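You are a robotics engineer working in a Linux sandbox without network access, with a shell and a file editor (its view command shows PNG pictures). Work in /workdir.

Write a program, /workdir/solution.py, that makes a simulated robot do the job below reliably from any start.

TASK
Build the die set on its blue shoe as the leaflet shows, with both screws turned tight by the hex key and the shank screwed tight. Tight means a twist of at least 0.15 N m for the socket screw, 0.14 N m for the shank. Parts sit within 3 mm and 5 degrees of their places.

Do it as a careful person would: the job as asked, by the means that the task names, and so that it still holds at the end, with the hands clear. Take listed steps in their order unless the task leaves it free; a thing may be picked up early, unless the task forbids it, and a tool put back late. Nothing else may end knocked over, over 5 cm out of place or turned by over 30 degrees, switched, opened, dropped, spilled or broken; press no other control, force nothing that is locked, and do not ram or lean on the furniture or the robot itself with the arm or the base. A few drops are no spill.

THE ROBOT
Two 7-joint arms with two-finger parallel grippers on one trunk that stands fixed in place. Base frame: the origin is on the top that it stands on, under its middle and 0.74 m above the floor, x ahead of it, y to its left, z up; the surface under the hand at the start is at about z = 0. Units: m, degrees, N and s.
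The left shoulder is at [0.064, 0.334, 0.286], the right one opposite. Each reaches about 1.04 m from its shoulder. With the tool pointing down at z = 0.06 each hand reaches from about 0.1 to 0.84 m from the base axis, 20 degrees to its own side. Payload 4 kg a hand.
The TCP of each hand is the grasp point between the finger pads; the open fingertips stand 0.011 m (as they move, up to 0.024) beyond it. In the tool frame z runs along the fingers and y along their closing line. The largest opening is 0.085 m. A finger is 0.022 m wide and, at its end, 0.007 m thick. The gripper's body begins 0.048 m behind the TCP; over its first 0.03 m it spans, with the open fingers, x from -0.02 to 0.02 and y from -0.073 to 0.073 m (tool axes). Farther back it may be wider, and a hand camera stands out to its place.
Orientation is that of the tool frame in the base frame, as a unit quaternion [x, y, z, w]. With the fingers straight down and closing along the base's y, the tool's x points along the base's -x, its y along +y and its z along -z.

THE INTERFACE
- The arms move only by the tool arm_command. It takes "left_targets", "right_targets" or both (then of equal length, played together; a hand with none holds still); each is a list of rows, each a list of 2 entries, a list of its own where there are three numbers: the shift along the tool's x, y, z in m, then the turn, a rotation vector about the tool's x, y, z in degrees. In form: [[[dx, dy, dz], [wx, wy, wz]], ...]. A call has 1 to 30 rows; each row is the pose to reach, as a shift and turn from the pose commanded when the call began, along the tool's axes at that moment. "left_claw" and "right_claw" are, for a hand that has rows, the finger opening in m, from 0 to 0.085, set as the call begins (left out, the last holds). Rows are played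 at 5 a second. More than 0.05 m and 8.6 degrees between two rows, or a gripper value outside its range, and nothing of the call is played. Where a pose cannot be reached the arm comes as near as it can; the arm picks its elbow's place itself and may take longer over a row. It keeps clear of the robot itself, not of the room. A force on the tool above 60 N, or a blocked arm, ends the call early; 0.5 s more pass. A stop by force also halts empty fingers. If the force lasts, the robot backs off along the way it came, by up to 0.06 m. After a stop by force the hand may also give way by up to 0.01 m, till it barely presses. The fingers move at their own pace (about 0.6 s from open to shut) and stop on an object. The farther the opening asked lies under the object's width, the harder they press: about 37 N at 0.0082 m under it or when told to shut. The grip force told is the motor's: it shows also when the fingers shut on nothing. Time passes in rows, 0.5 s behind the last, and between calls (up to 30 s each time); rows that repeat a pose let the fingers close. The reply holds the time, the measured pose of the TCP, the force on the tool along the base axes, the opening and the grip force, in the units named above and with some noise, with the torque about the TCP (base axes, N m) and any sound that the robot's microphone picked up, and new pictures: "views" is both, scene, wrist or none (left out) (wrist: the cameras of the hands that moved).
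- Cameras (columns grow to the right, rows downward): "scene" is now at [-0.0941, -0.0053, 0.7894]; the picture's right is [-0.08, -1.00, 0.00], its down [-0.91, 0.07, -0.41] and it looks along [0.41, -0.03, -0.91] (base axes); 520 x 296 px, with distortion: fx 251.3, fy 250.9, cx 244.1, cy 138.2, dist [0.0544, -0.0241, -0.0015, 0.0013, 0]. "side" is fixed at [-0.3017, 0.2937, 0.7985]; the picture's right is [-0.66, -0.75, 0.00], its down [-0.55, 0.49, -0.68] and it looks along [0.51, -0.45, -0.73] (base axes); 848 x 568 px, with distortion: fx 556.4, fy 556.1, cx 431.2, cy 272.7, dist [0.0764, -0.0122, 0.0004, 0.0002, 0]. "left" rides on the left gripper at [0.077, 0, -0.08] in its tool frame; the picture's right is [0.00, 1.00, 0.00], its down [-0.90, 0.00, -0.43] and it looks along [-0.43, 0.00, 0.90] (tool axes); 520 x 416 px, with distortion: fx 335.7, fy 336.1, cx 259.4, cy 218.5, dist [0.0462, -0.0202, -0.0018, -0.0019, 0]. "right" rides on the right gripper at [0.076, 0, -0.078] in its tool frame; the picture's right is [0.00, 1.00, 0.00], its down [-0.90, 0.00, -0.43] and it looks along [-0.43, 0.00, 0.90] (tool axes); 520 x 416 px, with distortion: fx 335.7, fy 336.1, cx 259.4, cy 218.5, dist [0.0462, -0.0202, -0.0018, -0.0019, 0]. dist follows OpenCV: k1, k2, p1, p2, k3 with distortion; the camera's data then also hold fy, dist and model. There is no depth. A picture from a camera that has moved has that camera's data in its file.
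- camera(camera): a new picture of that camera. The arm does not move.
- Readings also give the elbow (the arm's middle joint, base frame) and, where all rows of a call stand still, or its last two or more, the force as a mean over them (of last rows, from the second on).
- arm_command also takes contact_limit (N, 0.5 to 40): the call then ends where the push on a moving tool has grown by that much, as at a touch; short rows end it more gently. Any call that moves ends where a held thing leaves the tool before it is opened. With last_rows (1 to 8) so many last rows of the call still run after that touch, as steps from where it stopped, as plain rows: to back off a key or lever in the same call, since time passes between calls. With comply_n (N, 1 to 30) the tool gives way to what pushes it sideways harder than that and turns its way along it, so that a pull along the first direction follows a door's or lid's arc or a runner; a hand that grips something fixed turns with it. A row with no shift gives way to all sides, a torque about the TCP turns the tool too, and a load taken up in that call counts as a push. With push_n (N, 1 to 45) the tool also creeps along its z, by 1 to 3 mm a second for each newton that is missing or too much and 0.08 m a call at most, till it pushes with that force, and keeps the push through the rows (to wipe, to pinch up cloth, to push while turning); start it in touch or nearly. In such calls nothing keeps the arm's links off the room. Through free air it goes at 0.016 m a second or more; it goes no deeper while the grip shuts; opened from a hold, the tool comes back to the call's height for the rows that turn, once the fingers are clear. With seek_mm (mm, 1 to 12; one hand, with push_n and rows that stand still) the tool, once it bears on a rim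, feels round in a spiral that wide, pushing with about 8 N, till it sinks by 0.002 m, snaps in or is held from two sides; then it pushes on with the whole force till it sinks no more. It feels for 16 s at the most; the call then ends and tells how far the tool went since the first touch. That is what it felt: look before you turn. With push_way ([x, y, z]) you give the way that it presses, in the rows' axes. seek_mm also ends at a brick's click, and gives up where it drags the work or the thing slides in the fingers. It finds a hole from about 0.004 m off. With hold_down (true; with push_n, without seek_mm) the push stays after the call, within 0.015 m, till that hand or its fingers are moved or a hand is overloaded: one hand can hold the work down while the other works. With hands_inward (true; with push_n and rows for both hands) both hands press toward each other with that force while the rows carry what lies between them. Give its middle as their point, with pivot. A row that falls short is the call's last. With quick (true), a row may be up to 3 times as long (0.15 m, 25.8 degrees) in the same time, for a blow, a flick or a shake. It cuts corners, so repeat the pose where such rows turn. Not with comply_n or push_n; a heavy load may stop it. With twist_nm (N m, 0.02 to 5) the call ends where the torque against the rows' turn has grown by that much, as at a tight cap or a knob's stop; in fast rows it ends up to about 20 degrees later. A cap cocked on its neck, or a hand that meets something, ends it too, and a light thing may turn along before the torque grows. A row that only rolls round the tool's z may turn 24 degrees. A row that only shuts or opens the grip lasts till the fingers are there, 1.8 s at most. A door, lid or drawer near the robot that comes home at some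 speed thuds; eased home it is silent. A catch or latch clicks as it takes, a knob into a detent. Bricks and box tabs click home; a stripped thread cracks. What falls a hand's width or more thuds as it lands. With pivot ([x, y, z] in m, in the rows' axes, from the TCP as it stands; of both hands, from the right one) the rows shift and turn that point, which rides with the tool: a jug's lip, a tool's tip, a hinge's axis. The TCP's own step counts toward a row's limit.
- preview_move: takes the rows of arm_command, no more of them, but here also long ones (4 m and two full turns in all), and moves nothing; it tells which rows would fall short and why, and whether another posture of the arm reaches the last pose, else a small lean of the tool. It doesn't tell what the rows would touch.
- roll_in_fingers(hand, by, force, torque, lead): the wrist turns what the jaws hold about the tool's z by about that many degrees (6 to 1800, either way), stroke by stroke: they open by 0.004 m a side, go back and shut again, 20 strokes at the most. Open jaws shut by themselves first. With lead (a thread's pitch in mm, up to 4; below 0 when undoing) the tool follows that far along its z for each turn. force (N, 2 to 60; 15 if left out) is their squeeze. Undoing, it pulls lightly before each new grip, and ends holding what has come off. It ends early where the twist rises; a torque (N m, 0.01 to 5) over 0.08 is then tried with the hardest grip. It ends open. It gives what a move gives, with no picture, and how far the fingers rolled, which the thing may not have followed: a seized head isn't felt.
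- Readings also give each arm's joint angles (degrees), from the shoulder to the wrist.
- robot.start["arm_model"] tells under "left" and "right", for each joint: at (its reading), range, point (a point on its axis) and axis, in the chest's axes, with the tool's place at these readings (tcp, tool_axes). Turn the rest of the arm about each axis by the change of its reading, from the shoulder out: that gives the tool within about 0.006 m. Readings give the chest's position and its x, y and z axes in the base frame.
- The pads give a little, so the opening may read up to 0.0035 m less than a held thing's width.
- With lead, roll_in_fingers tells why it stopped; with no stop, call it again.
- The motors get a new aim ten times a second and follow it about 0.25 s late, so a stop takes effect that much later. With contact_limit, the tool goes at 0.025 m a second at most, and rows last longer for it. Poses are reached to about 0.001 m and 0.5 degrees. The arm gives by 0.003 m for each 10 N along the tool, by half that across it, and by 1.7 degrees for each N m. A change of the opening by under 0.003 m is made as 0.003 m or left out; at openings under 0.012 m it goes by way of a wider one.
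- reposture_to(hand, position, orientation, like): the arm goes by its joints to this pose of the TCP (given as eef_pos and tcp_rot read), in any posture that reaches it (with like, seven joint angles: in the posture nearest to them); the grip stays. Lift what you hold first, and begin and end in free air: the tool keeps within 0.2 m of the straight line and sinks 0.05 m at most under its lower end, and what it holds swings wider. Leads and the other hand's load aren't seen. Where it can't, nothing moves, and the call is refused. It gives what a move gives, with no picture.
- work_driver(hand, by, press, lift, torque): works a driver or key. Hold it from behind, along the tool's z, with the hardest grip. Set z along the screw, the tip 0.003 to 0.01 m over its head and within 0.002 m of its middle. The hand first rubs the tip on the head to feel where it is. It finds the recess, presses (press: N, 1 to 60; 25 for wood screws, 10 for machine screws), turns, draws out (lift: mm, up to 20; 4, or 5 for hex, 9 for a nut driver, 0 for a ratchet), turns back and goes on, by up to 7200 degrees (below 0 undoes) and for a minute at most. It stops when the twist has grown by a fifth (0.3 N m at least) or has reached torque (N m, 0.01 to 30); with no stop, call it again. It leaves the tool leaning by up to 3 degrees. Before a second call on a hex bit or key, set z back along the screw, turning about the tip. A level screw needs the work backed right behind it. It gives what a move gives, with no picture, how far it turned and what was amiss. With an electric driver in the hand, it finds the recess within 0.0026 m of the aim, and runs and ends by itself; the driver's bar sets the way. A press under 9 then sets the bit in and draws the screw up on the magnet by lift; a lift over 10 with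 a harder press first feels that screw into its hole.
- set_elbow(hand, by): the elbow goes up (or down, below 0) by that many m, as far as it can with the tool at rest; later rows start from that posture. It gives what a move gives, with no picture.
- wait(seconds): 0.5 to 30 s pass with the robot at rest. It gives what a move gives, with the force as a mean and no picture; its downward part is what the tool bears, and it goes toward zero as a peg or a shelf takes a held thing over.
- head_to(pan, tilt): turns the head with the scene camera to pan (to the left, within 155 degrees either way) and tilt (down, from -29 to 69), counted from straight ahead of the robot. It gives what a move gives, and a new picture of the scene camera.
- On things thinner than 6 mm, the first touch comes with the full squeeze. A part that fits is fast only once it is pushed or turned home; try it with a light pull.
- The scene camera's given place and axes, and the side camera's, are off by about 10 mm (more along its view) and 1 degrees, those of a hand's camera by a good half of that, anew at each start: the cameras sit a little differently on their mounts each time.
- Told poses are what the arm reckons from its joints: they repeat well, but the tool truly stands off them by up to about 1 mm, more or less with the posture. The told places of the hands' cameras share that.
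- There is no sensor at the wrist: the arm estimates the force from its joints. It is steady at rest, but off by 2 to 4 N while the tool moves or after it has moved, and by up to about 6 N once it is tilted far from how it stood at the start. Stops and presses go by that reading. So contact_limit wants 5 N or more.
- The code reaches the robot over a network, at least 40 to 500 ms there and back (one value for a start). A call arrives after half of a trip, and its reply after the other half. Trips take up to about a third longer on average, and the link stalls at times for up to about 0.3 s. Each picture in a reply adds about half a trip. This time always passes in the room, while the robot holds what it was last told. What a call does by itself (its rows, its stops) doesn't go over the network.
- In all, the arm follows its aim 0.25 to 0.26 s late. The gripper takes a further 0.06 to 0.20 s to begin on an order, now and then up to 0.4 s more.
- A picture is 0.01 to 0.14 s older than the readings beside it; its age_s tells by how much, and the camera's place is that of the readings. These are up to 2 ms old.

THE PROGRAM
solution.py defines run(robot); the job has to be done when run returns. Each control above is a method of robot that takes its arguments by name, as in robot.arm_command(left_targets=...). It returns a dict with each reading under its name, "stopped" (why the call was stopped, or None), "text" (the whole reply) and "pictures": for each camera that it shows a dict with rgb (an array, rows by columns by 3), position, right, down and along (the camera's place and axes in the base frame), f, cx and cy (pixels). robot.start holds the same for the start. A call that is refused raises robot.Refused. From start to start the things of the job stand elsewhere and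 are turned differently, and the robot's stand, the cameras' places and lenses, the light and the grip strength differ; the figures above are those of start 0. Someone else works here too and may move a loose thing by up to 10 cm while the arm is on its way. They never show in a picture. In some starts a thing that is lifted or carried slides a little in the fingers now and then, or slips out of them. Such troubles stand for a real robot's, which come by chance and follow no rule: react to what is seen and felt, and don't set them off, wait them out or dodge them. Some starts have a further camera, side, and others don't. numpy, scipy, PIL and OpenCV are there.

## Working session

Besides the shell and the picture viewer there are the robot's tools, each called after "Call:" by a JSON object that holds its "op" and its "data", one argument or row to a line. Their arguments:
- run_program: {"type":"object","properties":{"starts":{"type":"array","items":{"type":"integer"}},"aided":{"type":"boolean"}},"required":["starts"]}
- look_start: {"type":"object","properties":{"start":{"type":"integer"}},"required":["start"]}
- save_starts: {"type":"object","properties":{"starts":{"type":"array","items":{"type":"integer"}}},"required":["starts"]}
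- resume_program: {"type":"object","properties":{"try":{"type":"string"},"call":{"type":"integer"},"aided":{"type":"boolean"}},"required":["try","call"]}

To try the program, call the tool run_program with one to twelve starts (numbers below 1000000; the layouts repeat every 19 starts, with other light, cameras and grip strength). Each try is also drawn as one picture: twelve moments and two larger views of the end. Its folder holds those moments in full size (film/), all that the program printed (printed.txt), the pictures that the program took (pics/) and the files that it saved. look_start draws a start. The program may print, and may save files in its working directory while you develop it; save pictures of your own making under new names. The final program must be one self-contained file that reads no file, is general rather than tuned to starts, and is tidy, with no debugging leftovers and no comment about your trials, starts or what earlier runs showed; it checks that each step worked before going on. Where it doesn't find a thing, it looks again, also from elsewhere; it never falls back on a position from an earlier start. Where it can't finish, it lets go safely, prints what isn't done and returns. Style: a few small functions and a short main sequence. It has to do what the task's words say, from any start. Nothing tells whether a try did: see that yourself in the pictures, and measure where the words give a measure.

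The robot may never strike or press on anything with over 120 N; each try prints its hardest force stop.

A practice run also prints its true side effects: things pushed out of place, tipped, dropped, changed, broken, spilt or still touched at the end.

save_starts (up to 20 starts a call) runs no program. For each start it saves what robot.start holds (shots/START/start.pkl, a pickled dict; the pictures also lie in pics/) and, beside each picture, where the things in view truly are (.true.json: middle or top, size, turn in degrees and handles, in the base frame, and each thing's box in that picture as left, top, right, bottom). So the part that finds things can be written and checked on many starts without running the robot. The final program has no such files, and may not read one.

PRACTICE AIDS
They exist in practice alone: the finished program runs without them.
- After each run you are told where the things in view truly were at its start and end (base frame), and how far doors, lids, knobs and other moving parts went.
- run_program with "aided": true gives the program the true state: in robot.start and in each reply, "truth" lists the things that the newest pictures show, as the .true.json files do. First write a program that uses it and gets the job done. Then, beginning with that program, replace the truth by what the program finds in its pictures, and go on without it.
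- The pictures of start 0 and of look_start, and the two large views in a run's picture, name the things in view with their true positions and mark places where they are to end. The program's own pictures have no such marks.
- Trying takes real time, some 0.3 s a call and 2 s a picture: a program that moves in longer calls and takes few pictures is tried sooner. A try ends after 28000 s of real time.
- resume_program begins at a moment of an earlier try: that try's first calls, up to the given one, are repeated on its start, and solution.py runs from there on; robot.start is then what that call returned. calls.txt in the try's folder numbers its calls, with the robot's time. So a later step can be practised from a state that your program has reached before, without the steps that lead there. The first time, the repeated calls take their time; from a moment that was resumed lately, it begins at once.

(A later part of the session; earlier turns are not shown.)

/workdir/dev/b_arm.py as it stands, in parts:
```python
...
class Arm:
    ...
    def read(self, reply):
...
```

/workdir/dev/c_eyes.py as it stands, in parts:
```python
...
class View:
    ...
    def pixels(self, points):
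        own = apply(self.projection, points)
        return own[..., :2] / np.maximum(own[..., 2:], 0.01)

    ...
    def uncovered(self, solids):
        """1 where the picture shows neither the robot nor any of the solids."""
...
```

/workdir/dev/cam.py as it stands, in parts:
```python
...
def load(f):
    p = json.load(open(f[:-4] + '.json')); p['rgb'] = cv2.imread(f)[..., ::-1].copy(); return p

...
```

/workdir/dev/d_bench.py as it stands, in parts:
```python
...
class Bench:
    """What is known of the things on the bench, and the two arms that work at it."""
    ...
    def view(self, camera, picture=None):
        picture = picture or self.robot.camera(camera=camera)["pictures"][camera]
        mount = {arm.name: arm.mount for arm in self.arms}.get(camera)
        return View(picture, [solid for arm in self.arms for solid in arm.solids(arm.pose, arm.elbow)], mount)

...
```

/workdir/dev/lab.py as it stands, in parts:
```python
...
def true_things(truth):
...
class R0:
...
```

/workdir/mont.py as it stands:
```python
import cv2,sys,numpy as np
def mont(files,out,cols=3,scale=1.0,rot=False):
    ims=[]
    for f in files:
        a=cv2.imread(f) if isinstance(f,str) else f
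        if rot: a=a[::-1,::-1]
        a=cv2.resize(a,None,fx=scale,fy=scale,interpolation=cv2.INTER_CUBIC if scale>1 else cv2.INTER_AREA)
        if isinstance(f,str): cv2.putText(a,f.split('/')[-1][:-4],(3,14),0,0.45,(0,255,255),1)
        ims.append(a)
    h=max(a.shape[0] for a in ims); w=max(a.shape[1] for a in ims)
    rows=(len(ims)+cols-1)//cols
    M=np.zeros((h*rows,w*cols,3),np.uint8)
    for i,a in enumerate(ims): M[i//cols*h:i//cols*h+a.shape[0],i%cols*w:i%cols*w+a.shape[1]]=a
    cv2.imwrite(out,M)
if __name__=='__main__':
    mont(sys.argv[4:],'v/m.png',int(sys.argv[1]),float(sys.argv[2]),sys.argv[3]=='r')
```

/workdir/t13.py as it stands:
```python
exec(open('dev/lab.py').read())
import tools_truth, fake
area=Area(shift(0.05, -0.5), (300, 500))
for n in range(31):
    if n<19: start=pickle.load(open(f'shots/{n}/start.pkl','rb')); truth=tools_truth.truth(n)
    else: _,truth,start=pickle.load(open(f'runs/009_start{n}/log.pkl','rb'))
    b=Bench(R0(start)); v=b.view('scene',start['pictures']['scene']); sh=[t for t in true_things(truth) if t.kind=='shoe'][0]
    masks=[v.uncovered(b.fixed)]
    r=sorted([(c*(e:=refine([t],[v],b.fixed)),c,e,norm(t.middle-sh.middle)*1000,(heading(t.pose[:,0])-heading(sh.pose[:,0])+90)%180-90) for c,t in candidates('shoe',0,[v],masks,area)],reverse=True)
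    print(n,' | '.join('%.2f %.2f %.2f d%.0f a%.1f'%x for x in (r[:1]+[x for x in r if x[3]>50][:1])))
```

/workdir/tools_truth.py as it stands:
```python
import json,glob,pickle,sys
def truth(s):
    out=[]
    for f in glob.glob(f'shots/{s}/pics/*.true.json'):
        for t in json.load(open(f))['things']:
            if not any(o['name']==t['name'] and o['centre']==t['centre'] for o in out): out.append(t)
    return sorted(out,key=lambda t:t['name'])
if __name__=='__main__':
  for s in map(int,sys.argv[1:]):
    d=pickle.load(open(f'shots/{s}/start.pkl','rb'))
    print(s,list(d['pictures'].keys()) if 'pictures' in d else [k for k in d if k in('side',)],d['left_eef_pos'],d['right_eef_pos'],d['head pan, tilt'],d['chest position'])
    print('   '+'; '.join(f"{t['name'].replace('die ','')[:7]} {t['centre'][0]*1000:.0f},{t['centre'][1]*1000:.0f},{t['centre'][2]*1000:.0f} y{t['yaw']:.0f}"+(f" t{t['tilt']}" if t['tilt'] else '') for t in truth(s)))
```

```bash
cd /workdir && cat dev/d_bench.py
```

```text
# ---------------------------------------------------------------- the bench

HEAD_POST = [rod(104, 0, 80), slab(180, 60, 78, 110, 8, at=(-20, 0)),
             link(np.array([0.03, 0, 0.1]), np.array([-0.09, 0, 0.8]), 0.028)]
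# From the shoe as it stands at first: the wall, the shelf on it, and the tins and cartons under that.
BACK = [slab(3000, 100, 0, 2000, at=(0, 520)), slab(3000, 200, 725, 1000, at=(0, 380)),
        slab(3000, 150, 0, 210, at=(0, 395))]
RACKS = {"thin pillar": [slab(150, 36, 0, 23, at=(56, 0)), slab(196, 24, 0, 8, at=(56, 0))],
         "hex key": [slab(130, 36, 0, 34, at=(-36, 0)), slab(176, 24, 0, 8, at=(-36, 0))]}
STOCK = ["hex key", "spring", "spring", "stripper plate", "top plate", "die block", "thick pillar", "thin pillar",
         "shank", "screw", "screw", "punch", "bush"]


class Bench:
    """What is known of the things on the bench, and the two arms that work at it."""

    def __init__(self, robot):
        self.robot, self.arms = robot, [Arm(robot, "left"), Arm(robot, "right")]
        self.fixed, self.racks = list(HEAD_POST), {}
        self.loose, self.die = [], []
        self.frame = self.leaflet = None
        self.working = self.arms[0]

    def solids(self, *but):
        things = [thing for thing in self.loose + self.die if thing not in but and thing is not self.working.load]
        return self.fixed + sum(self.racks.values(), []) + [solid for thing in things for solid in thing.solids]

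    def obstacles(self, arm, *but):
        other = self.arms[arm is self.arms[0]]
        return self.solids(*but) + other.solids(other.home, other.posture(other.home)[1])

    def view(self, camera, picture=None):
        picture = picture or self.robot.camera(camera=camera)["pictures"][camera]
        mount = {arm.name: arm.mount for arm in self.arms}.get(camera)
        return View(picture, [solid for arm in self.arms for solid in arm.solids(arm.pose, arm.elbow)], mount)

    def way(self, arm, goal, opening=None):
        load = placed(arm.grip, arm.load.shape.solids) if arm.load else []
        return arm.route(arm.pose, goal, outline(opening or arm.opening, load), self.obstacles(arm))

    def try_to_go(self, arm, goal):
        self.use(arm)
        way = self.way(arm, goal)
        if not way or not arm.can_follow(way):
            return False
        arm.follow(way)
        arm.raise_elbow()
        return True

    def go(self, arm, goal):
        if not self.try_to_go(arm, goal):
            raise Trouble(f"the {arm.name} arm has no clear way")

    def use(self, arm):
        """Sends the other arm home."""
        if self.working is not arm:
            self.go(self.working, self.working.home)
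            self.working = arm


def find_bearings(bench):
    """Finds the shoe with the head camera: the bench is laid out square to it."""
    area, view = Area(shift(0.05, -0.5), (300, 500)), bench.view("scene", bench.robot.start["pictures"]["scene"])
    for pan in (0, 25, -25, None):
        shoe = find("shoe", [view], bench.fixed, area)
        if shoe:
            bench.frame = shoe.pose @ turn(z=0 if shoe.pose[0, 1] > 0 else 180)
            bench.fixed += placed(bench.frame, BACK)
            return
        if pan is not None:
            view = bench.view("scene", bench.robot.head_to(pan=pan, tilt=60)["pictures"]["scene"])
    raise Trouble("the shoe was not found")


def spread_arms(bench):
    """Gives each arm a home out to its side, as far as the wall allows, and sends it there."""
    solids = bench.fixed + placed(bench.frame, [slab(1100, 800, 0, 265)])
    for arm in sorted(bench.arms, key=lambda arm: -abs(arm.pose[1, 3])):
        arm.move(shift(z=0.32 - arm.pose[2, 3]) @ arm.pose @ turn(z=0.6 * arm.wound), OPEN)
        arm.raise_elbow()
        for bearing in (70, 45, 20, 0, -10, -20, -30):
            arm.home = arm.unpolar(bearing * arm.side, 0.38, 0.32)
            way = arm.route(arm.pose, arm.home, outline(OPEN), solids)
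            if way and arm.can_follow(way):
                arm.follow(way)
                arm.raise_elbow()
                break
        else:
            raise Trouble(f"the {arm.name} arm has no room")


def find_leaflet(bench):
    view = bench.view("scene", bench.robot.head_to(pan=heading(apply(bench.frame, [0, 0.3, 0])), tilt=55)["pictures"]["scene"])
    guesses = [Thing("leaflet", bench.frame @ shift(x, 0.29)) for x in (-0.12, -0.06, 0, 0.06, 0.12)]
    bench.leaflet = max(guesses, key=lambda guess: refine([guess], [view], [], 0.05, 10))


def sweep(bench, arm, offset):
    """Pictures from above of all that lies on an arm's side of the bench."""
    poses, rings = [], [(0.36, 0.26, 0, -20), (0.32, 0.27)]
    for bearing in (40, 5, -30, -60, -85):
        poses += [arm.unpolar((bearing + offset) * arm.side, *ring) for ring in rings]
        rings.reverse()
    if arm.mount is None:
        place = (*bench.frame[:2, 3], 0.17)
        poses += [downward(place, heading(place - arm.shoulder) + spin * arm.side, pitch)
                  for spin, pitch in ((95, -12), (0, 0), (-95, 0))]
    bench.use(arm)
    arm.fingers(OPEN)
    views = [bench.view(arm.name) for pose in poses if bench.try_to_go(arm, pose)]
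    if arm.mount is None:
        arm.mount = calibrate(views)
    return views


def take_stock(bench, views):
    """Brings what is known of the things up to date with the views; tells the kinds that are missing."""
    area = Area(bench.frame @ shift(-0.56, -0.34), (520, 295))
    if not bench.die or not shows(views, bench.die, bench.solids(*bench.die)):
        shoe = find("shoe", views, bench.fixed, area)
        if not shoe:
            return ["shoe"]
        step = shoe.pose @ inv(bench.die[0].pose) if bench.die else None
        bench.die = [shoe] + [Thing(thing.kind, step @ thing.pose) for thing in bench.die[1:]]
    bench.loose = [thing for thing in bench.loose if shows(views, [thing], bench.solids(thing))]
    missing = []
    for kind, count in Counter(STOCK).items():
        for _ in range(count - sum(thing.kind == kind for thing in bench.loose + bench.die)):
            thing = find(kind, views, bench.solids(), area)
            if not thing:
                missing.append(kind)
                continue
            bench.loose.append(thing)
            if kind in RACKS and kind not in bench.racks and thing.upright:
                bench.racks[kind] = placed(shift(*thing.pose[:2, 3]) @ turn(*rotvec(bench.frame)), RACKS[kind])
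    return missing


def survey(bench):
    """Looks the bench over, and again from elsewhere while something is missing."""
    views, fixed = [], bench.fixed
    for offset in (0, -15):
        bench.fixed = fixed + ([] if bench.die else placed(bench.frame, [slab(1100, 560, 0, 125, at=(0, -50))])
                               + placed(shift(z=0.02), bench.leaflet.solids))
        for arm in sorted(bench.arms, key=lambda arm: arm is not bench.working):
            views += sweep(bench, arm, offset)
        if not bench.die:
            refine([bench.leaflet], views, [], 0.03, 4)
            fixed = fixed + bench.leaflet.solids
        bench.fixed = fixed
        if not take_stock(bench, views):
            return


# ---------------------------------------------------------------- taking and setting down

# Where a thing is held: how far up its axis, how wide it is there, and how far the fingers reach below that (mm).
HOLDS = {"die block": (8, 48, 6), "bush": (12, 20, 4.5), "stripper plate": (6, 48, 4.5), "screw": (42, 13, 5.5),
         "thin pillar": (85, 16, 10), "thick pillar": (85, 20, 10), "spring": (38, 30, 10), "top plate": (6, 40, 4.5),
         "punch": (53, 16, 6), "shank": (43, 20, 9), "hex key": (108, 17, 10)}
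PLAY, LIFT, HOVER = 0.012, 0.045, 0.012
Plan = namedtuple("Plan", "arm pick width goal")


def grasp(thing, yaw, pitch, width):
    """The tool pose that has the lowest corner of the finger pads just under the place where a thing is held."""
    height, _, under = HOLDS[thing.kind]
    point = apply(thing.pose, UP * height * MM)
    corner = np.array([-0.011 * np.sign(pitch), 0, fingertip(width)])
    aside = apply(turn(z=yaw), [corner[0] * np.cos(np.radians(2 * pitch)), 0, -min(under * MM, point[2] - 0.0012)])
    return downward(point + aside, yaw, pitch) @ shift(*-corner)


def closings(thing):
    """The yaws in which the fingers can close on a thing, each with the width that they meet."""
    width = HOLDS[thing.kind][1] * MM
    if thing.upright and not thing.shape.symmetry:
        return [(yaw, width) for yaw in range(0, 360, 15)]
    along = heading(thing.pose[:, 0 if thing.upright else 2])
    lengthwise = [(along + 90, 0.06), (along - 90, 0.06)] if width == 0.048 else []
    return [(along, width), (along + 180, width)] + lengthwise


def awkwardness(arm, pose):
    """Leaning is awkward, most of all with the camera low; so are a wound wrist and a long or short reach."""
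    lean, state = np.degrees(np.arcsin(pose[2, 0])), arm.polar(pose)
    return lean ** 2 / (40 if lean > 0 else 20) + abs(state[5]) / 10 + 60 * abs(state[1] - 0.42)


def fits(arm, pose, rise, widths, solids, margin):
    """Whether the hand has room at a pose and straight above it, with its fingers at these widths."""
    poses = line(shift(z=rise + 0.01) @ pose, pose, 0.015)
    points = np.concatenate([outline(width) for width in widths])
    return min(arm.slack(pose), arm.slack(poses[0])) > 2 and arm.clearance(poses, points, solids) > margin


def plans(bench, thing, goals, rise, pitches):
    """The ways to take a thing and bring it, from rise above, down to one of the goals; the easiest first."""
    picks = [(arm, grasp(thing, yaw, pitch, width), width)
             for arm in bench.arms for yaw, width in closings(thing) for pitch in pitches]

    def cost(arm, pick, _):
        lean = np.degrees(np.arcsin((goals[0] @ inv(thing.pose) @ pick)[2, 0]))
        return awkwardness(arm, pick) + lean ** 2 / (40 if lean > 0 else 10) + 10 * (arm is not bench.working)

    picks = sorted((p for p in picks if (goals[0] @ inv(thing.pose) @ p[1])[2, 2] < -0.2), key=lambda p: cost(*p))
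    for margin, (arm, pick, width) in product((0.007, 0.0015), picks):
        solids, grip, widths = bench.obstacles(arm, thing), inv(pick) @ thing.pose, (width, width + PLAY)
        if not fits(arm, pick, LIFT, widths, solids, margin):
            continue
        for goal in sorted(goals, key=lambda goal: awkwardness(arm, goal @ inv(grip))):
            place = goal @ inv(grip)
            if fits(arm, place, rise, widths, solids, 0.001):
                load = outline(width, placed(grip, thing.shape.solids))
                carry = arm.route(shift(z=LIFT) @ pick, shift(z=rise) @ place, load, solids)
                if carry:
                    yield Plan(arm, pick, width, goal), carry + [place]
                    break


def choose(bench, thing, goals, rise, pitches):
    """The easiest plan that the robot can follow, or None."""
    for plan, carry in islice(plans(bench, thing, goals, rise, pitches), 25):
        bench.use(plan.arm)
        way = bench.way(plan.arm, shift(z=LIFT) @ plan.pick, plan.width + PLAY)
        if way and plan.arm.can_follow(way + [plan.pick], carry):
            return plan
    return None


def take(bench, thing, plan):
    arm, grip = plan.arm, inv(plan.pick) @ thing.pose
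    arm.fingers(plan.width + PLAY)
    bench.go(arm, shift(z=LIFT) @ plan.pick)
    if not shows([bench.view(arm.name)], [thing], bench.solids(thing)):
        raise Trouble(f"the {thing.kind} is not where it was")
    pick = thing.pose @ inv(grip)
    if arm.feel(pick, 9):
        raise Trouble(f"the fingers met something on their way to the {thing.kind}")
    arm.fingers(0)
    if abs(arm.opening - plan.width) > 0.003:
        raise Trouble(f"the fingers missed the {thing.kind}")
    miss = inv(arm.pose) @ pick
    arm.load, arm.grip = thing, shift(*miss[:3, 3] * [1, 0, 1]) @ turn(y=rotvec(miss)[1]) @ grip
    arm.move(shift(z=LIFT) @ arm.pose, step=0.015)


def let_go(arm, rise=LIFT):
    arm.load = None
    arm.fingers(arm.opening + PLAY)
    arm.move(shift(z=rise) @ arm.pose, step=0.02)


def check_grip(bench, arm, view):
    """Corrects the grip if the view shows that the load has slid in the fingers."""
    seen = Thing(arm.load.kind, arm.load.pose)
    plain = fit([seen], [view], [], arm.pose @ shift(z=0.015), IN_HAND, 0.005, 8)
    return seen, plain


def set_down(bench, arm, goal):
    bench.go(arm, shift(z=LIFT) @ goal @ inv(arm.grip))
    check_grip(bench, arm, bench.view(arm.name))
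    arm.feel(shift(z=-0.002) @ goal @ inv(arm.grip), 7, 0.003)
    arm.load.pose = shift(z=goal[2, 3] - arm.load.pose[2, 3]) @ arm.load.pose
    let_go(arm)


def free_spots(bench, thing):
    """A few open places on the bench away from where a thing lies, the roomiest and nearest first."""
    grid = apply(bench.frame, np.array(list(product(np.arange(-0.36, 0.37, 0.02), np.arange(-0.18, 0.15, 0.02), [0.01]))))
    room = np.minimum(distance(grid, bench.solids(thing) + [arm.base for arm in bench.arms]), 0.11)
    reach = np.min([norm((grid - arm.shoulder)[:, :2], axis=1) for arm in bench.arms], axis=0)
    worth = np.where((room > 0.05) & (reach > 0.28), room - 0.08 * norm(grid - thing.middle, axis=1), -1)
    spots = [thing.middle]
    for index in np.argsort(-worth):
        if worth[index] > -1 and len(spots) < 6 and norm(grid[index] - spots, axis=1).min() > 0.06:
            spots.append(grid[index])
    return spots[1:]


def move_to_the_open(bench, thing):
    """Stands a thing up in an open place, or else lays it there with its head toward the robot."""
    tilt = np.degrees(np.arccos(np.clip(thing.pose[2, 2], -1, 1)))
    ways = [(0, range(0, 360, 30))] if 0 in thing.shape.rests else []
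    ways += [] if thing.upright else [(tilt, heading(-bench.frame[:, 1]) + np.array([0, 35, -35]))]
    for (tilt, yaws), spot in product(ways, free_spots(bench, thing)):
        goals = [resting(thing.kind, spot, yaw, tilt).pose for yaw in yaws]
        plan = choose(bench, thing, goals, LIFT, (0, 15, -15, 30, -30, 40, -40, 50, 60))
        if plan:
            take(bench, thing, plan)
            set_down(bench, plan.arm, plan.goal)
            return
    raise Trouble(f"the {thing.kind} cannot be reached")


def fetch(bench, kind, goals, rise):
    """Takes a thing of that kind so that it can be brought down to one of the goals; tells the plan."""
    for _ in range(4):
        things = [thing for thing in bench.loose if thing.kind == kind]
        if not things:
            raise Trouble(f"the {kind} was not found")
        for thing in things:
            pitches = (0,) if kind in ("hex key", "shank") else (0, 15, -15, 30, -30, 40)
            if not thing.upright:
                pitches = (-20, -30, -40, 40, 50, 60) if kind in ("screw", "punch") else ()
            plan = choose(bench, thing, goals, rise, pitches)
            if plan:
                take(bench, thing, plan)
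                return plan
        move_to_the_open(bench, things[0])
    raise Trouble(f"the {kind} cannot be taken the right way")


# ---------------------------------------------------------------- building the die

# seat: where the part's foot ends on the shoe; entry: the height at which it meets what guides it; free: from how far
# above its seat it is let go; press: with what force it is pressed home (mm and N)
Step = namedtuple("Step", "kind seat entry free press", defaults=(0, 0))


def seats(bench, step):
    pose, symmetry = bench.die[0].pose @ shift(*np.array(step.seat) * MM), KINDS[step.kind].symmetry
    return [pose @ turn(z=yaw) for yaw in range(0, 360, symmetry or 20)]


def aim(bench, arm, seat, height):
    """The tool pose that has the load at that height over a seat (a pose in the shoe's frame)."""
    return shift(z=height) @ bench.die[0].pose @ seat @ inv(arm.grip)


def line_up(bench, arm, seat, height):
    """Brings the load over a seat, and looks at both from there."""
    bench.go(arm, aim(bench, arm, seat, height + HOVER))
    view = bench.view(arm.name)
    check_grip(bench, arm, view)
    if not shows([view], bench.die, bench.solids(*bench.die) + arm.load.solids):
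        raise Trouble("the shoe is not where it was")
    arm.move(aim(bench, arm, seat, height + 0.005), step=0.005)


def slide_in(bench, arm, seat, depth, free):
    """Lowers the load along its guide till it is free above its seat."""
    def left():
        return arm.load.pose[2, 3] - seat[2, 3]

    for attempt in range(3):
        line_up(bench, arm, seat, depth)
        arm.feel(aim(bench, arm, seat, free or -0.003), 8, 0.004)
        if left() > depth - 0.0015 and attempt:
            arm.push(12, seek_mm=3)
        if free + 0.0015 < left() < depth - 0.0015:
            arm.feel(shift(z=free - left() - 0.006) @ arm.pose, 30, 0.003)
        if left() < free + 0.0015:
            return
        arm.move(shift(z=depth + HOVER - left()) @ arm.pose, step=0.01)
    raise Trouble(f"the {arm.load.kind} does not go in")


def press_home(bench, arm, thing, force):
    """Presses on a thing with the shut fingertips."""
    top = apply(thing.pose, UP * thing.height)
    arm.fingers(0)
    poses = [downward(top + UP * fingertip(0), yaw) for yaw in range(0, 360, 30)]
    for pose in sorted(poses, key=lambda pose: norm(rotvec(inv(arm.pose) @ pose))):
        if fits(arm, shift(z=0.004) @ pose, 0.02, [0], bench.obstacles(arm), 0.002) and bench.try_to_go(arm, shift(z=0.02) @ pose):
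            arm.feel(shift(z=-0.002) @ pose, 10, 0.003)
            arm.push(force)
            arm.push(5, 4)
            proud = arm.pose[2, 3] - pose[2, 3]
            arm.move(shift(z=LIFT) @ arm.pose)
            if proud > 0.0015:
                raise Trouble(f"the {thing.kind} does not go home")
            return
    raise Trouble(f"the {thing.kind} cannot be pressed")


def fit_part(bench, step):
    depth, free = (step.entry - step.seat[2]) * MM, step.free * MM
    goals = [shift(z=free) @ seat for seat in seats(bench, step)]
    plan = fetch(bench, step.kind, goals, depth - free + HOVER)
    arm, thing, seat = plan.arm, plan.arm.load, inv(bench.die[0].pose) @ shift(z=-free) @ plan.goal
    slide_in(bench, arm, seat, depth, free)
    if step.kind == "shank":
        screw_on(arm)
    let_go(arm, max(depth, LIFT))
    thing.pose = bench.die[0].pose @ seat
    bench.loose.remove(thing)
    bench.die.append(thing)
    if step.press:
        press_home(bench, arm, thing, step.press)


def screw_on(arm):
    for _ in range(3):
        reply = arm.read(arm.robot.roll_in_fingers(hand=arm.name, by=1440, force=20, torque=0.25, lead=2))
        if "twist" in reply["text"]:
            return


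def tighten_screws(bench):
    screws = [thing for thing in bench.die if thing.kind == "screw"]
    goals = [screws[0].pose @ shift(z=screws[0].height) @ turn(z=yaw) for yaw in range(0, 360, 20)]
    plan = fetch(bench, "hex key", goals, HOVER + 0.005)
    arm, stand = plan.arm, shift(z=-LIFT) @ plan.arm.load.pose
    head = inv(screws[0].pose) @ plan.goal
    for screw in screws:
        for _ in range(4):
            line_up(bench, arm, inv(bench.die[0].pose) @ screw.pose @ head, 0.001)
            reply = arm.read(arm.robot.work_driver(hand=arm.name, by=3600, press=10, lift=5, torque=0.3))
            sunk = screw.pose[2, 3] + screw.height - arm.load.pose[2, 3]
            arm.move(shift(z=sunk + 0.015) @ arm.pose, step=0.01)
            if "twist" in reply["text"]:
                break
        screw.pose = shift(z=-0.01) @ screw.pose
    bench.go(arm, shift(z=LIFT) @ stand @ inv(arm.grip))
    check_grip(bench, arm, bench.view(arm.name))
    arm.feel(stand @ inv(arm.grip), 8, 0.004)
    let_go(arm)


STEPS = [Step("die block", (0, 0, 20), 42), Step("bush", (0, 0, 20), 36, 10.5, 45), Step("stripper plate", (0, 0, 36), 42),
         Step("screw", (*TAPPED[0], 20), 48, 8), Step("screw", (*TAPPED[1], 20), 48, 8), None,
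         Step("thin pillar", (-56, 0, 3), 20), Step("thick pillar", (56, 0, 3), 20),
         Step("spring", (-56, 0, 20), 103), Step("spring", (56, 0, 20), 103), Step("top plate", (0, 0, 70), 103),
         Step("punch", (0, 0, 40.5), 90.5, 8), Step("shank", (0, 0, 88), 96.5)]


def recover(bench):
    arm = bench.working
    if arm.load and arm.opening > 0.004:
        raise Trouble("still holding")
    let_go(arm)
    survey(bench)


def run(robot):
    bench = Bench(robot)
    find_bearings(bench)
    spread_arms(bench)
    find_leaflet(bench)
    survey(bench)
```

```bash
cd /workdir && cat dev/lab.py dev/fake.py dev/t13.py
```

```text
"""offline harness: loads the dev parts into one namespace and the survey data"""
import sys, pickle, os, glob, time, json
sys.path[:0]=['/workdir','/workdir/dev']
for part in sorted(glob.glob('/workdir/dev/[a-d]_*.py')): exec(compile(open(part).read(), part, 'exec'))
np.set_printoptions(precision=3, suppress=True, linewidth=200)
NAMES={'die shoe':'shoe','die bush':'bush','die spring':'spring','socket screw':'screw'}
def true_things(truth):
    out=[]
    for t in truth:
        k=NAMES.get(t['name'],t['name'])
        if k not in KINDS or any(o.kind==k and norm(o.middle[:2]-t['centre'][:2])<0.005 for o in out): continue
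        lev={'thin pillar':0.006,'thick pillar':0.006,'hex key':0.005}.get(k,0)
        out.append(resting(k,t['centre'],t['yaw']+(180 if t['tilt'] else 0),t['tilt'],lev))
    if not any(o.kind=='shoe' for o in out):
        t=[t for t in truth if t['name']=='thin pillar'][0]
        out.append(Thing('shoe',shift(*t['centre'][:2])@turn(z=t['yaw'])@shift(-0.159,0.03)))
    return out
class R0:
    def __init__(s,start): s.start=start
def survey(n, run='009'):
    log,truth,start=pickle.load(open(f'/workdir/runs/{run}_start{n}/log.pkl','rb'))
    arms=[Arm(R0(start),h) for h in('left','right')]
    for a in arms: a.opening=0.085
    views={'left':[],'right':[],'scene':[]}
    for name,tag,pic,pose,state in log:
        v=View(pic,[s for a,(p,e) in zip(arms,state) for s in a.solids(p,e)]); v.tag=tag; v.tool=pose; v.name=name; views[name].append(v)
    f=f'/workdir/runs/{run}_start{n}/mount.pkl'
    if not os.path.exists(f): pickle.dump({h:calibrate(views[h]) for h in('left','right')},open(f,'wb'))
    mounts=pickle.load(open(f,'rb'))
    for h in mounts:
        for v in views[h]: v.correct(mounts[h])
    return views,true_things(truth),truth,start,mounts
def draw(view, things, zoom=None, scale=3, solids=(), half=60):
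    im=view.rgb[...,::-1].copy(); o=np.zeros(2)
    if zoom is not None:
        c=view.pixels(zoom); o=np.round(c-half); im=cv2.getRectSubPix(im,(2*half+1,2*half+1),tuple(map(float,o+half)))
    im=cv2.resize(im,None,fx=scale,fy=scale,interpolation=cv2.INTER_CUBIC)
    for t in things:
        p=contours(t,view.place)[:,0]; p=p[view.sees(p,list(solids)+[s for u in things for s in u.solids])]
        for q in (view.pixels(p)-o+0.5)*scale-0.5:
            x,y=int(round(q[0])),int(round(q[1]))
            if 0<=y<im.shape[0] and 0<=x<im.shape[1]: cv2.circle(im,(x,y),1 if scale>=3 else 0,(0,255,0),-1)
    return im
from mont import mont
"""kinematic stand-in for the robot, to catch programming errors offline"""
import pickle, numpy as np, copy, sys
from scipy.spatial.transform import Rotation as Rot
sys.path.insert(0,'/workdir')
import tools_truth, os
class Fake:
    class Refused(Exception): pass
    def __init__(s, n):
        s.start=pickle.load(open(f'/workdir/shots/{n}/start.pkl','rb'))
        cwd=os.getcwd(); os.chdir('/workdir'); s.start['truth']=tools_truth.truth(n); os.chdir(cwd)
        s.r=copy.copy(s.start); s.r['stopped']=None; s.n=0; s.elbow=None
    def arm_command(s, **k):
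        for h in ('left','right'):
            if f'{h}_targets' in k:
                rows=np.array(k[f'{h}_targets']); s.n+=len(rows)
                p=np.vstack([np.zeros((1,3)),rows[:,0]]); R=Rot.from_rotvec(np.vstack([np.zeros((1,3)),rows[:,1]]),degrees=True)
                assert np.linalg.norm(np.diff(p,axis=0),axis=1).max()<=0.05, np.linalg.norm(np.diff(p,axis=0),axis=1)
                assert np.degrees((R[:-1].inv()*R[1:]).magnitude()).max()<=8.6
                R0=Rot.from_quat(s.r[f'{h}_tcp_rot'])
                s.r[f'{h}_eef_pos']=np.array(s.r[f'{h}_eef_pos'])+R0.apply(rows[-1,0]); s.r[f'{h}_tcp_rot']=(R0*R[-1]).as_quat()
                if f'{h}_claw' in k: s.r[f'{h}_grip_width']=k[f'{h}_claw']
                if s.elbow: s.r[f'{h}_elbow']=s.elbow(h,s.r)
        return dict(s.r)
    def set_elbow(s, **k): return dict(s.r)
    def preview_move(s, **k): return {'text':'ok'}
    def camera(s, camera): return {'pictures':s.start['pictures']}cat: dev/t13.py: No such file or directory
```

```bash
cd /workdir && cat t13.py; cat mont.py; cat tools_truth.py; python3 tools_truth.py 0; ls runs runs/009_start23 runs/009_start23/pics | head -80
```

```text
exec(open('dev/lab.py').read())
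import tools_truth, fake
area=Area(shift(0.05, -0.5), (300, 500))
for n in range(31):
    if n<19: start=pickle.load(open(f'shots/{n}/start.pkl','rb')); truth=tools_truth.truth(n)
    else: _,truth,start=pickle.load(open(f'runs/009_start{n}/log.pkl','rb'))
    b=Bench(R0(start)); v=b.view('scene',start['pictures']['scene']); sh=[t for t in true_things(truth) if t.kind=='shoe'][0]
    masks=[v.uncovered(b.fixed)]
    r=sorted([(c*(e:=refine([t],[v],b.fixed)),c,e,norm(t.middle-sh.middle)*1000,(heading(t.pose[:,0])-heading(sh.pose[:,0])+90)%180-90) for c,t in candidates('shoe',0,[v],masks,area)],reverse=True)
    print(n,' | '.join('%.2f %.2f %.2f d%.0f a%.1f'%x for x in (r[:1]+[x for x in r if x[3]>50][:1])))
import cv2,sys,numpy as np
def mont(files,out,cols=3,scale=1.0,rot=False):
    ims=[]
    for f in files:
        a=cv2.imread(f) if isinstance(f,str) else f
        if rot: a=a[::-1,::-1]
        a=cv2.resize(a,None,fx=scale,fy=scale,interpolation=cv2.INTER_CUBIC if scale>1 else cv2.INTER_AREA)
        if isinstance(f,str): cv2.putText(a,f.split('/')[-1][:-4],(3,14),0,0.45,(0,255,255),1)
        ims.append(a)
    h=max(a.shape[0] for a in ims); w=max(a.shape[1] for a in ims)
    rows=(len(ims)+cols-1)//cols
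    M=np.zeros((h*rows,w*cols,3),np.uint8)
    for i,a in enumerate(ims): M[i//cols*h:i//cols*h+a.shape[0],i%cols*w:i%cols*w+a.shape[1]]=a
    cv2.imwrite(out,M)
if __name__=='__main__':
    mont(sys.argv[4:],'v/m.png',int(sys.argv[1]),float(sys.argv[2]),sys.argv[3]=='r')
import json,glob,pickle,sys
def truth(s):
    out=[]
    for f in glob.glob(f'shots/{s}/pics/*.true.json'):
        for t in json.load(open(f))['things']:
            if not any(o['name']==t['name'] and o['centre']==t['centre'] for o in out): out.append(t)
    return sorted(out,key=lambda t:t['name'])
if __name__=='__main__':
  for s in map(int,sys.argv[1:]):
    d=pickle.load(open(f'shots/{s}/start.pkl','rb'))
    print(s,list(d['pictures'].keys()) if 'pictures' in d else [k for k in d if k in('side',)],d['left_eef_pos'],d['right_eef_pos'],d['head pan, tilt'],d['chest position'])
    print('   '+'; '.join(f"{t['name'].replace('die ','')[:7]} {t['centre'][0]*1000:.0f},{t['centre'][1]*1000:.0f},{t['centre'][2]*1000:.0f} y{t['yaw']:.0f}"+(f" t{t['tilt']}" if t['tilt'] else '') for t in truth(s)))
0 ['scene', 'right', 'left', 'side'] [0.3762, -0.0065, 0.2694] [0.4414, -0.4833, 0.2993] [-4.6, 65.7] [-0.0, -0.0002, 0.2858]
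   carton 641,-515,25 y-89; block 79,-192,8 y99; bush 136,149,8 y154; shoe 275,-150,21 y-90; spring 478,131,25 y-79; spring 364,-39,25 y-108; hex key 360,-421,63 y-90; leaflet 591,-153,133 y-86; punch 171,-190,28 y-22; shank 403,-236,16 y128 t106; socket  198,-371,5 y-64 t86; socket  302,-476,5 y0 t86; strippe 72,224,6 y-122; thick p 245,-349,56 y-90; thin pi 245,-309,56 y-90; top pla 240,28,10 y-167
runs:
002_start6
003_start6
004_start6
005_start6
006_start1
006_start11
006_start14
006_start4
007_start0
007_start1
007_start11
007_start13
007_start14
007_start2
007_start4
007_start8
008_start0
008_start1
008_start20
008_start8
009_start19
009_start20
009_start21
009_start22
009_start23
009_start24
009_start25
009_start26
009_start27
009_start28
009_start29
009_start30

runs/009_start23:
calls.txt
film
film.png
log.pkl
log.txt
mount.pkl
pics
printed.txt
solution.py

runs/009_start23/pics:
000_left.json
000_left.png
000_right.json
000_right.png
000_scene.json
000_scene.png
000_side.json
000_side.png
010_scene.json
010_scene.png
013_left.json
013_left.png
017_left.json
017_left.png
020_left.json
020_left.png
024_left.json
024_left.png
027_left.json
027_left.png
031_left.json
031_left.png
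034_left.json
034_left.png
038_left.json
038_left.png
042_left.json
042_left.png
045_left.json
045_left.png
047_left.json
047_left.png
050_left.json
050_left.png
```

View /workdir/start0/pics/000_side.png

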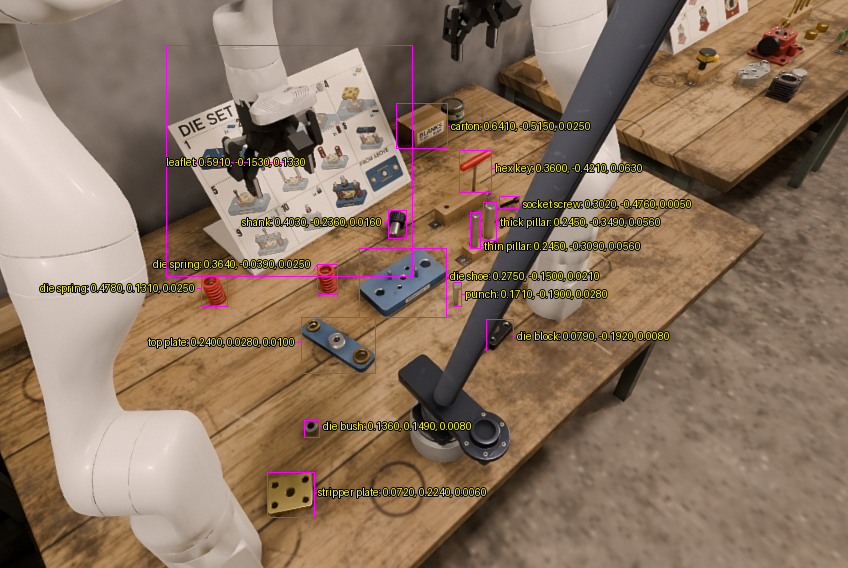

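```bash
cd /workdir && cat > t14.py <<'EOF'
exec(open('dev/lab.py').read())
import tools_truth
ims=[]
for n in (1,3,17,20,21,22,0,5,11):
    if n<19: start=pickle.load(open(f'shots/{n}/start.pkl','rb')); truth=tools_truth.truth(n)
    else: _,truth,start=pickle.load(open(f'runs/009_start{n}/log.pkl','rb'))
    b=Bench(R0(start)); v=b.view('scene',start['pictures']['scene']); sh=[t for t in true_things(truth) if t.kind=='shoe'][0]
    m=v.uncovered(b.fixed)
    im=np.uint8(v.rgb[...,::-1]*(0.55+0.45*m[...,None]))
    c=v.pixels(sh.middle); cv2.circle(im,(int(c[0]),int(c[1])),3,(0,255,0),-1)
    ims.append(im)
mont(ims,'v/m.png',3,1.0)
EOF
python3 t14.py
```

```text
(no output)
```

View /workdir/v/m.png

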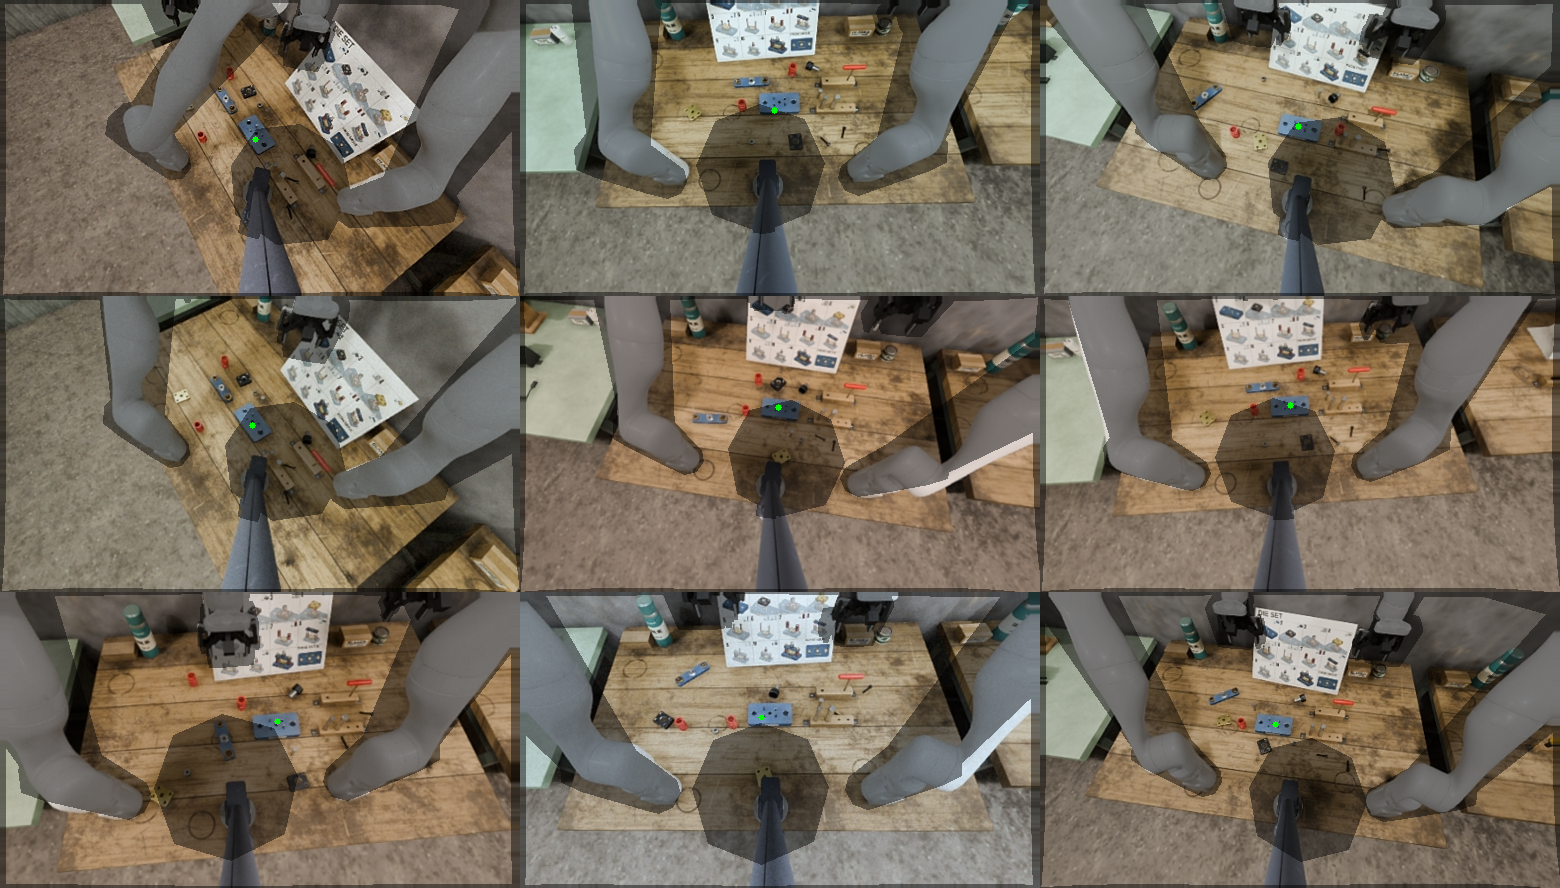

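```bash
cd /workdir && sed -i 's/masks=\[v.uncovered(b.fixed)\]/masks=[v.uncovered([])]/; s/refine(\[t\],\[v\],b.fixed)/refine([t],[v],[],0.008,8)/' t13.py && python3 t13.py
```

```text
0 0.18 0.57 0.31 d12 a-0.0 | 0.03 0.39 0.08 d586 a86.8
1 0.18 0.54 0.34 d30 a0.3 | 0.04 0.25 0.14 d321 a-0.9
2 0.19 0.60 0.32 d15 a-0.0 | 0.06 0.31 0.18 d307 a3.2
3 0.15 0.47 0.31 d44 a-0.5 | 0.04 0.36 0.10 d182 a-3.7
4 0.16 0.58 0.28 d6 a-0.5 | 0.04 0.26 0.17 d272 a-1.1
5 0.14 0.47 0.31 d33 a-0.7 | 0.04 0.33 0.13 d67 a-86.3
6 0.19 0.59 0.32 d21 a-1.1 | 0.02 0.26 0.08 d153 a11.6
7 0.21 0.68 0.30 d19 a-0.0 | 0.04 0.28 0.15 d255 a-2.5
8 0.17 0.57 0.30 d17 a-0.7 | 0.04 0.26 0.17 d327 a-0.5
9 0.19 0.58 0.34 d16 a-0.0 | 0.04 0.29 0.13 d360 a-26.3
10 0.17 0.58 0.30 d15 a-0.0 | 0.05 0.27 0.17 d247 a2.7
11 0.16 0.56 0.29 d13 a-0.5 | 0.05 0.31 0.17 d314 a-11.1
12 0.22 0.66 0.33 d19 a-1.6 | 0.05 0.30 0.18 d278 a-4.8
13 0.19 0.63 0.31 d10 a-0.0 | 0.04 0.26 0.15 d285 a0.0
14 0.16 0.56 0.29 d19 a0.5 | 0.04 0.33 0.14 d51 a-86.3
15 0.18 0.53 0.35 d32 a1.6 | 0.05 0.32 0.16 d74 a-87.9
16 0.15 0.48 0.30 d16 a-0.0 | 0.02 0.30 0.08 d259 a-76.8
17 0.17 0.54 0.32 d3 a-0.5 | 0.05 0.37 0.13 d583 a0.5
18 0.18 0.54 0.33 d18 a-0.0 | 0.03 0.29 0.10 d333 a-0.0
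19 0.19 0.55 0.34 d10 a-0.5 | 0.05 0.35 0.14 d52 a-86.8
20 0.16 0.51 0.31 d22 a1.3 | 0.05 0.29 0.17 d324 a-3.4
21 0.15 0.58 0.26 d8 a-1.6 | 0.03 0.26 0.13 d348 a-6.3
22 0.15 0.53 0.28 d5 a1.6 | 0.03 0.35 0.09 d324 a88.4
23 0.17 0.55 0.32 d6 a-0.0 | 0.05 0.30 0.16 d265 a0.5
24 0.16 0.51 0.30 d29 a-0.5 | 0.04 0.26 0.15 d366 a0.9
25 0.15 0.51 0.29 d10 a-0.0
26 0.19 0.63 0.31 d17 a0.5 | 0.05 0.29 0.17 d270 a-2.1
27 0.17 0.57 0.29 d27 a-0.5 | 0.04 0.35 0.13 d410 a-83.6
28 0.15 0.52 0.30 d29 a-0.0 | 0.03 0.29 0.11 d214 a87.9
29 0.20 0.61 0.32 d10 a-0.0 | 0.05 0.31 0.17 d234 a-2.1
30 0.17 0.54 0.31 d13 a-0.0
```

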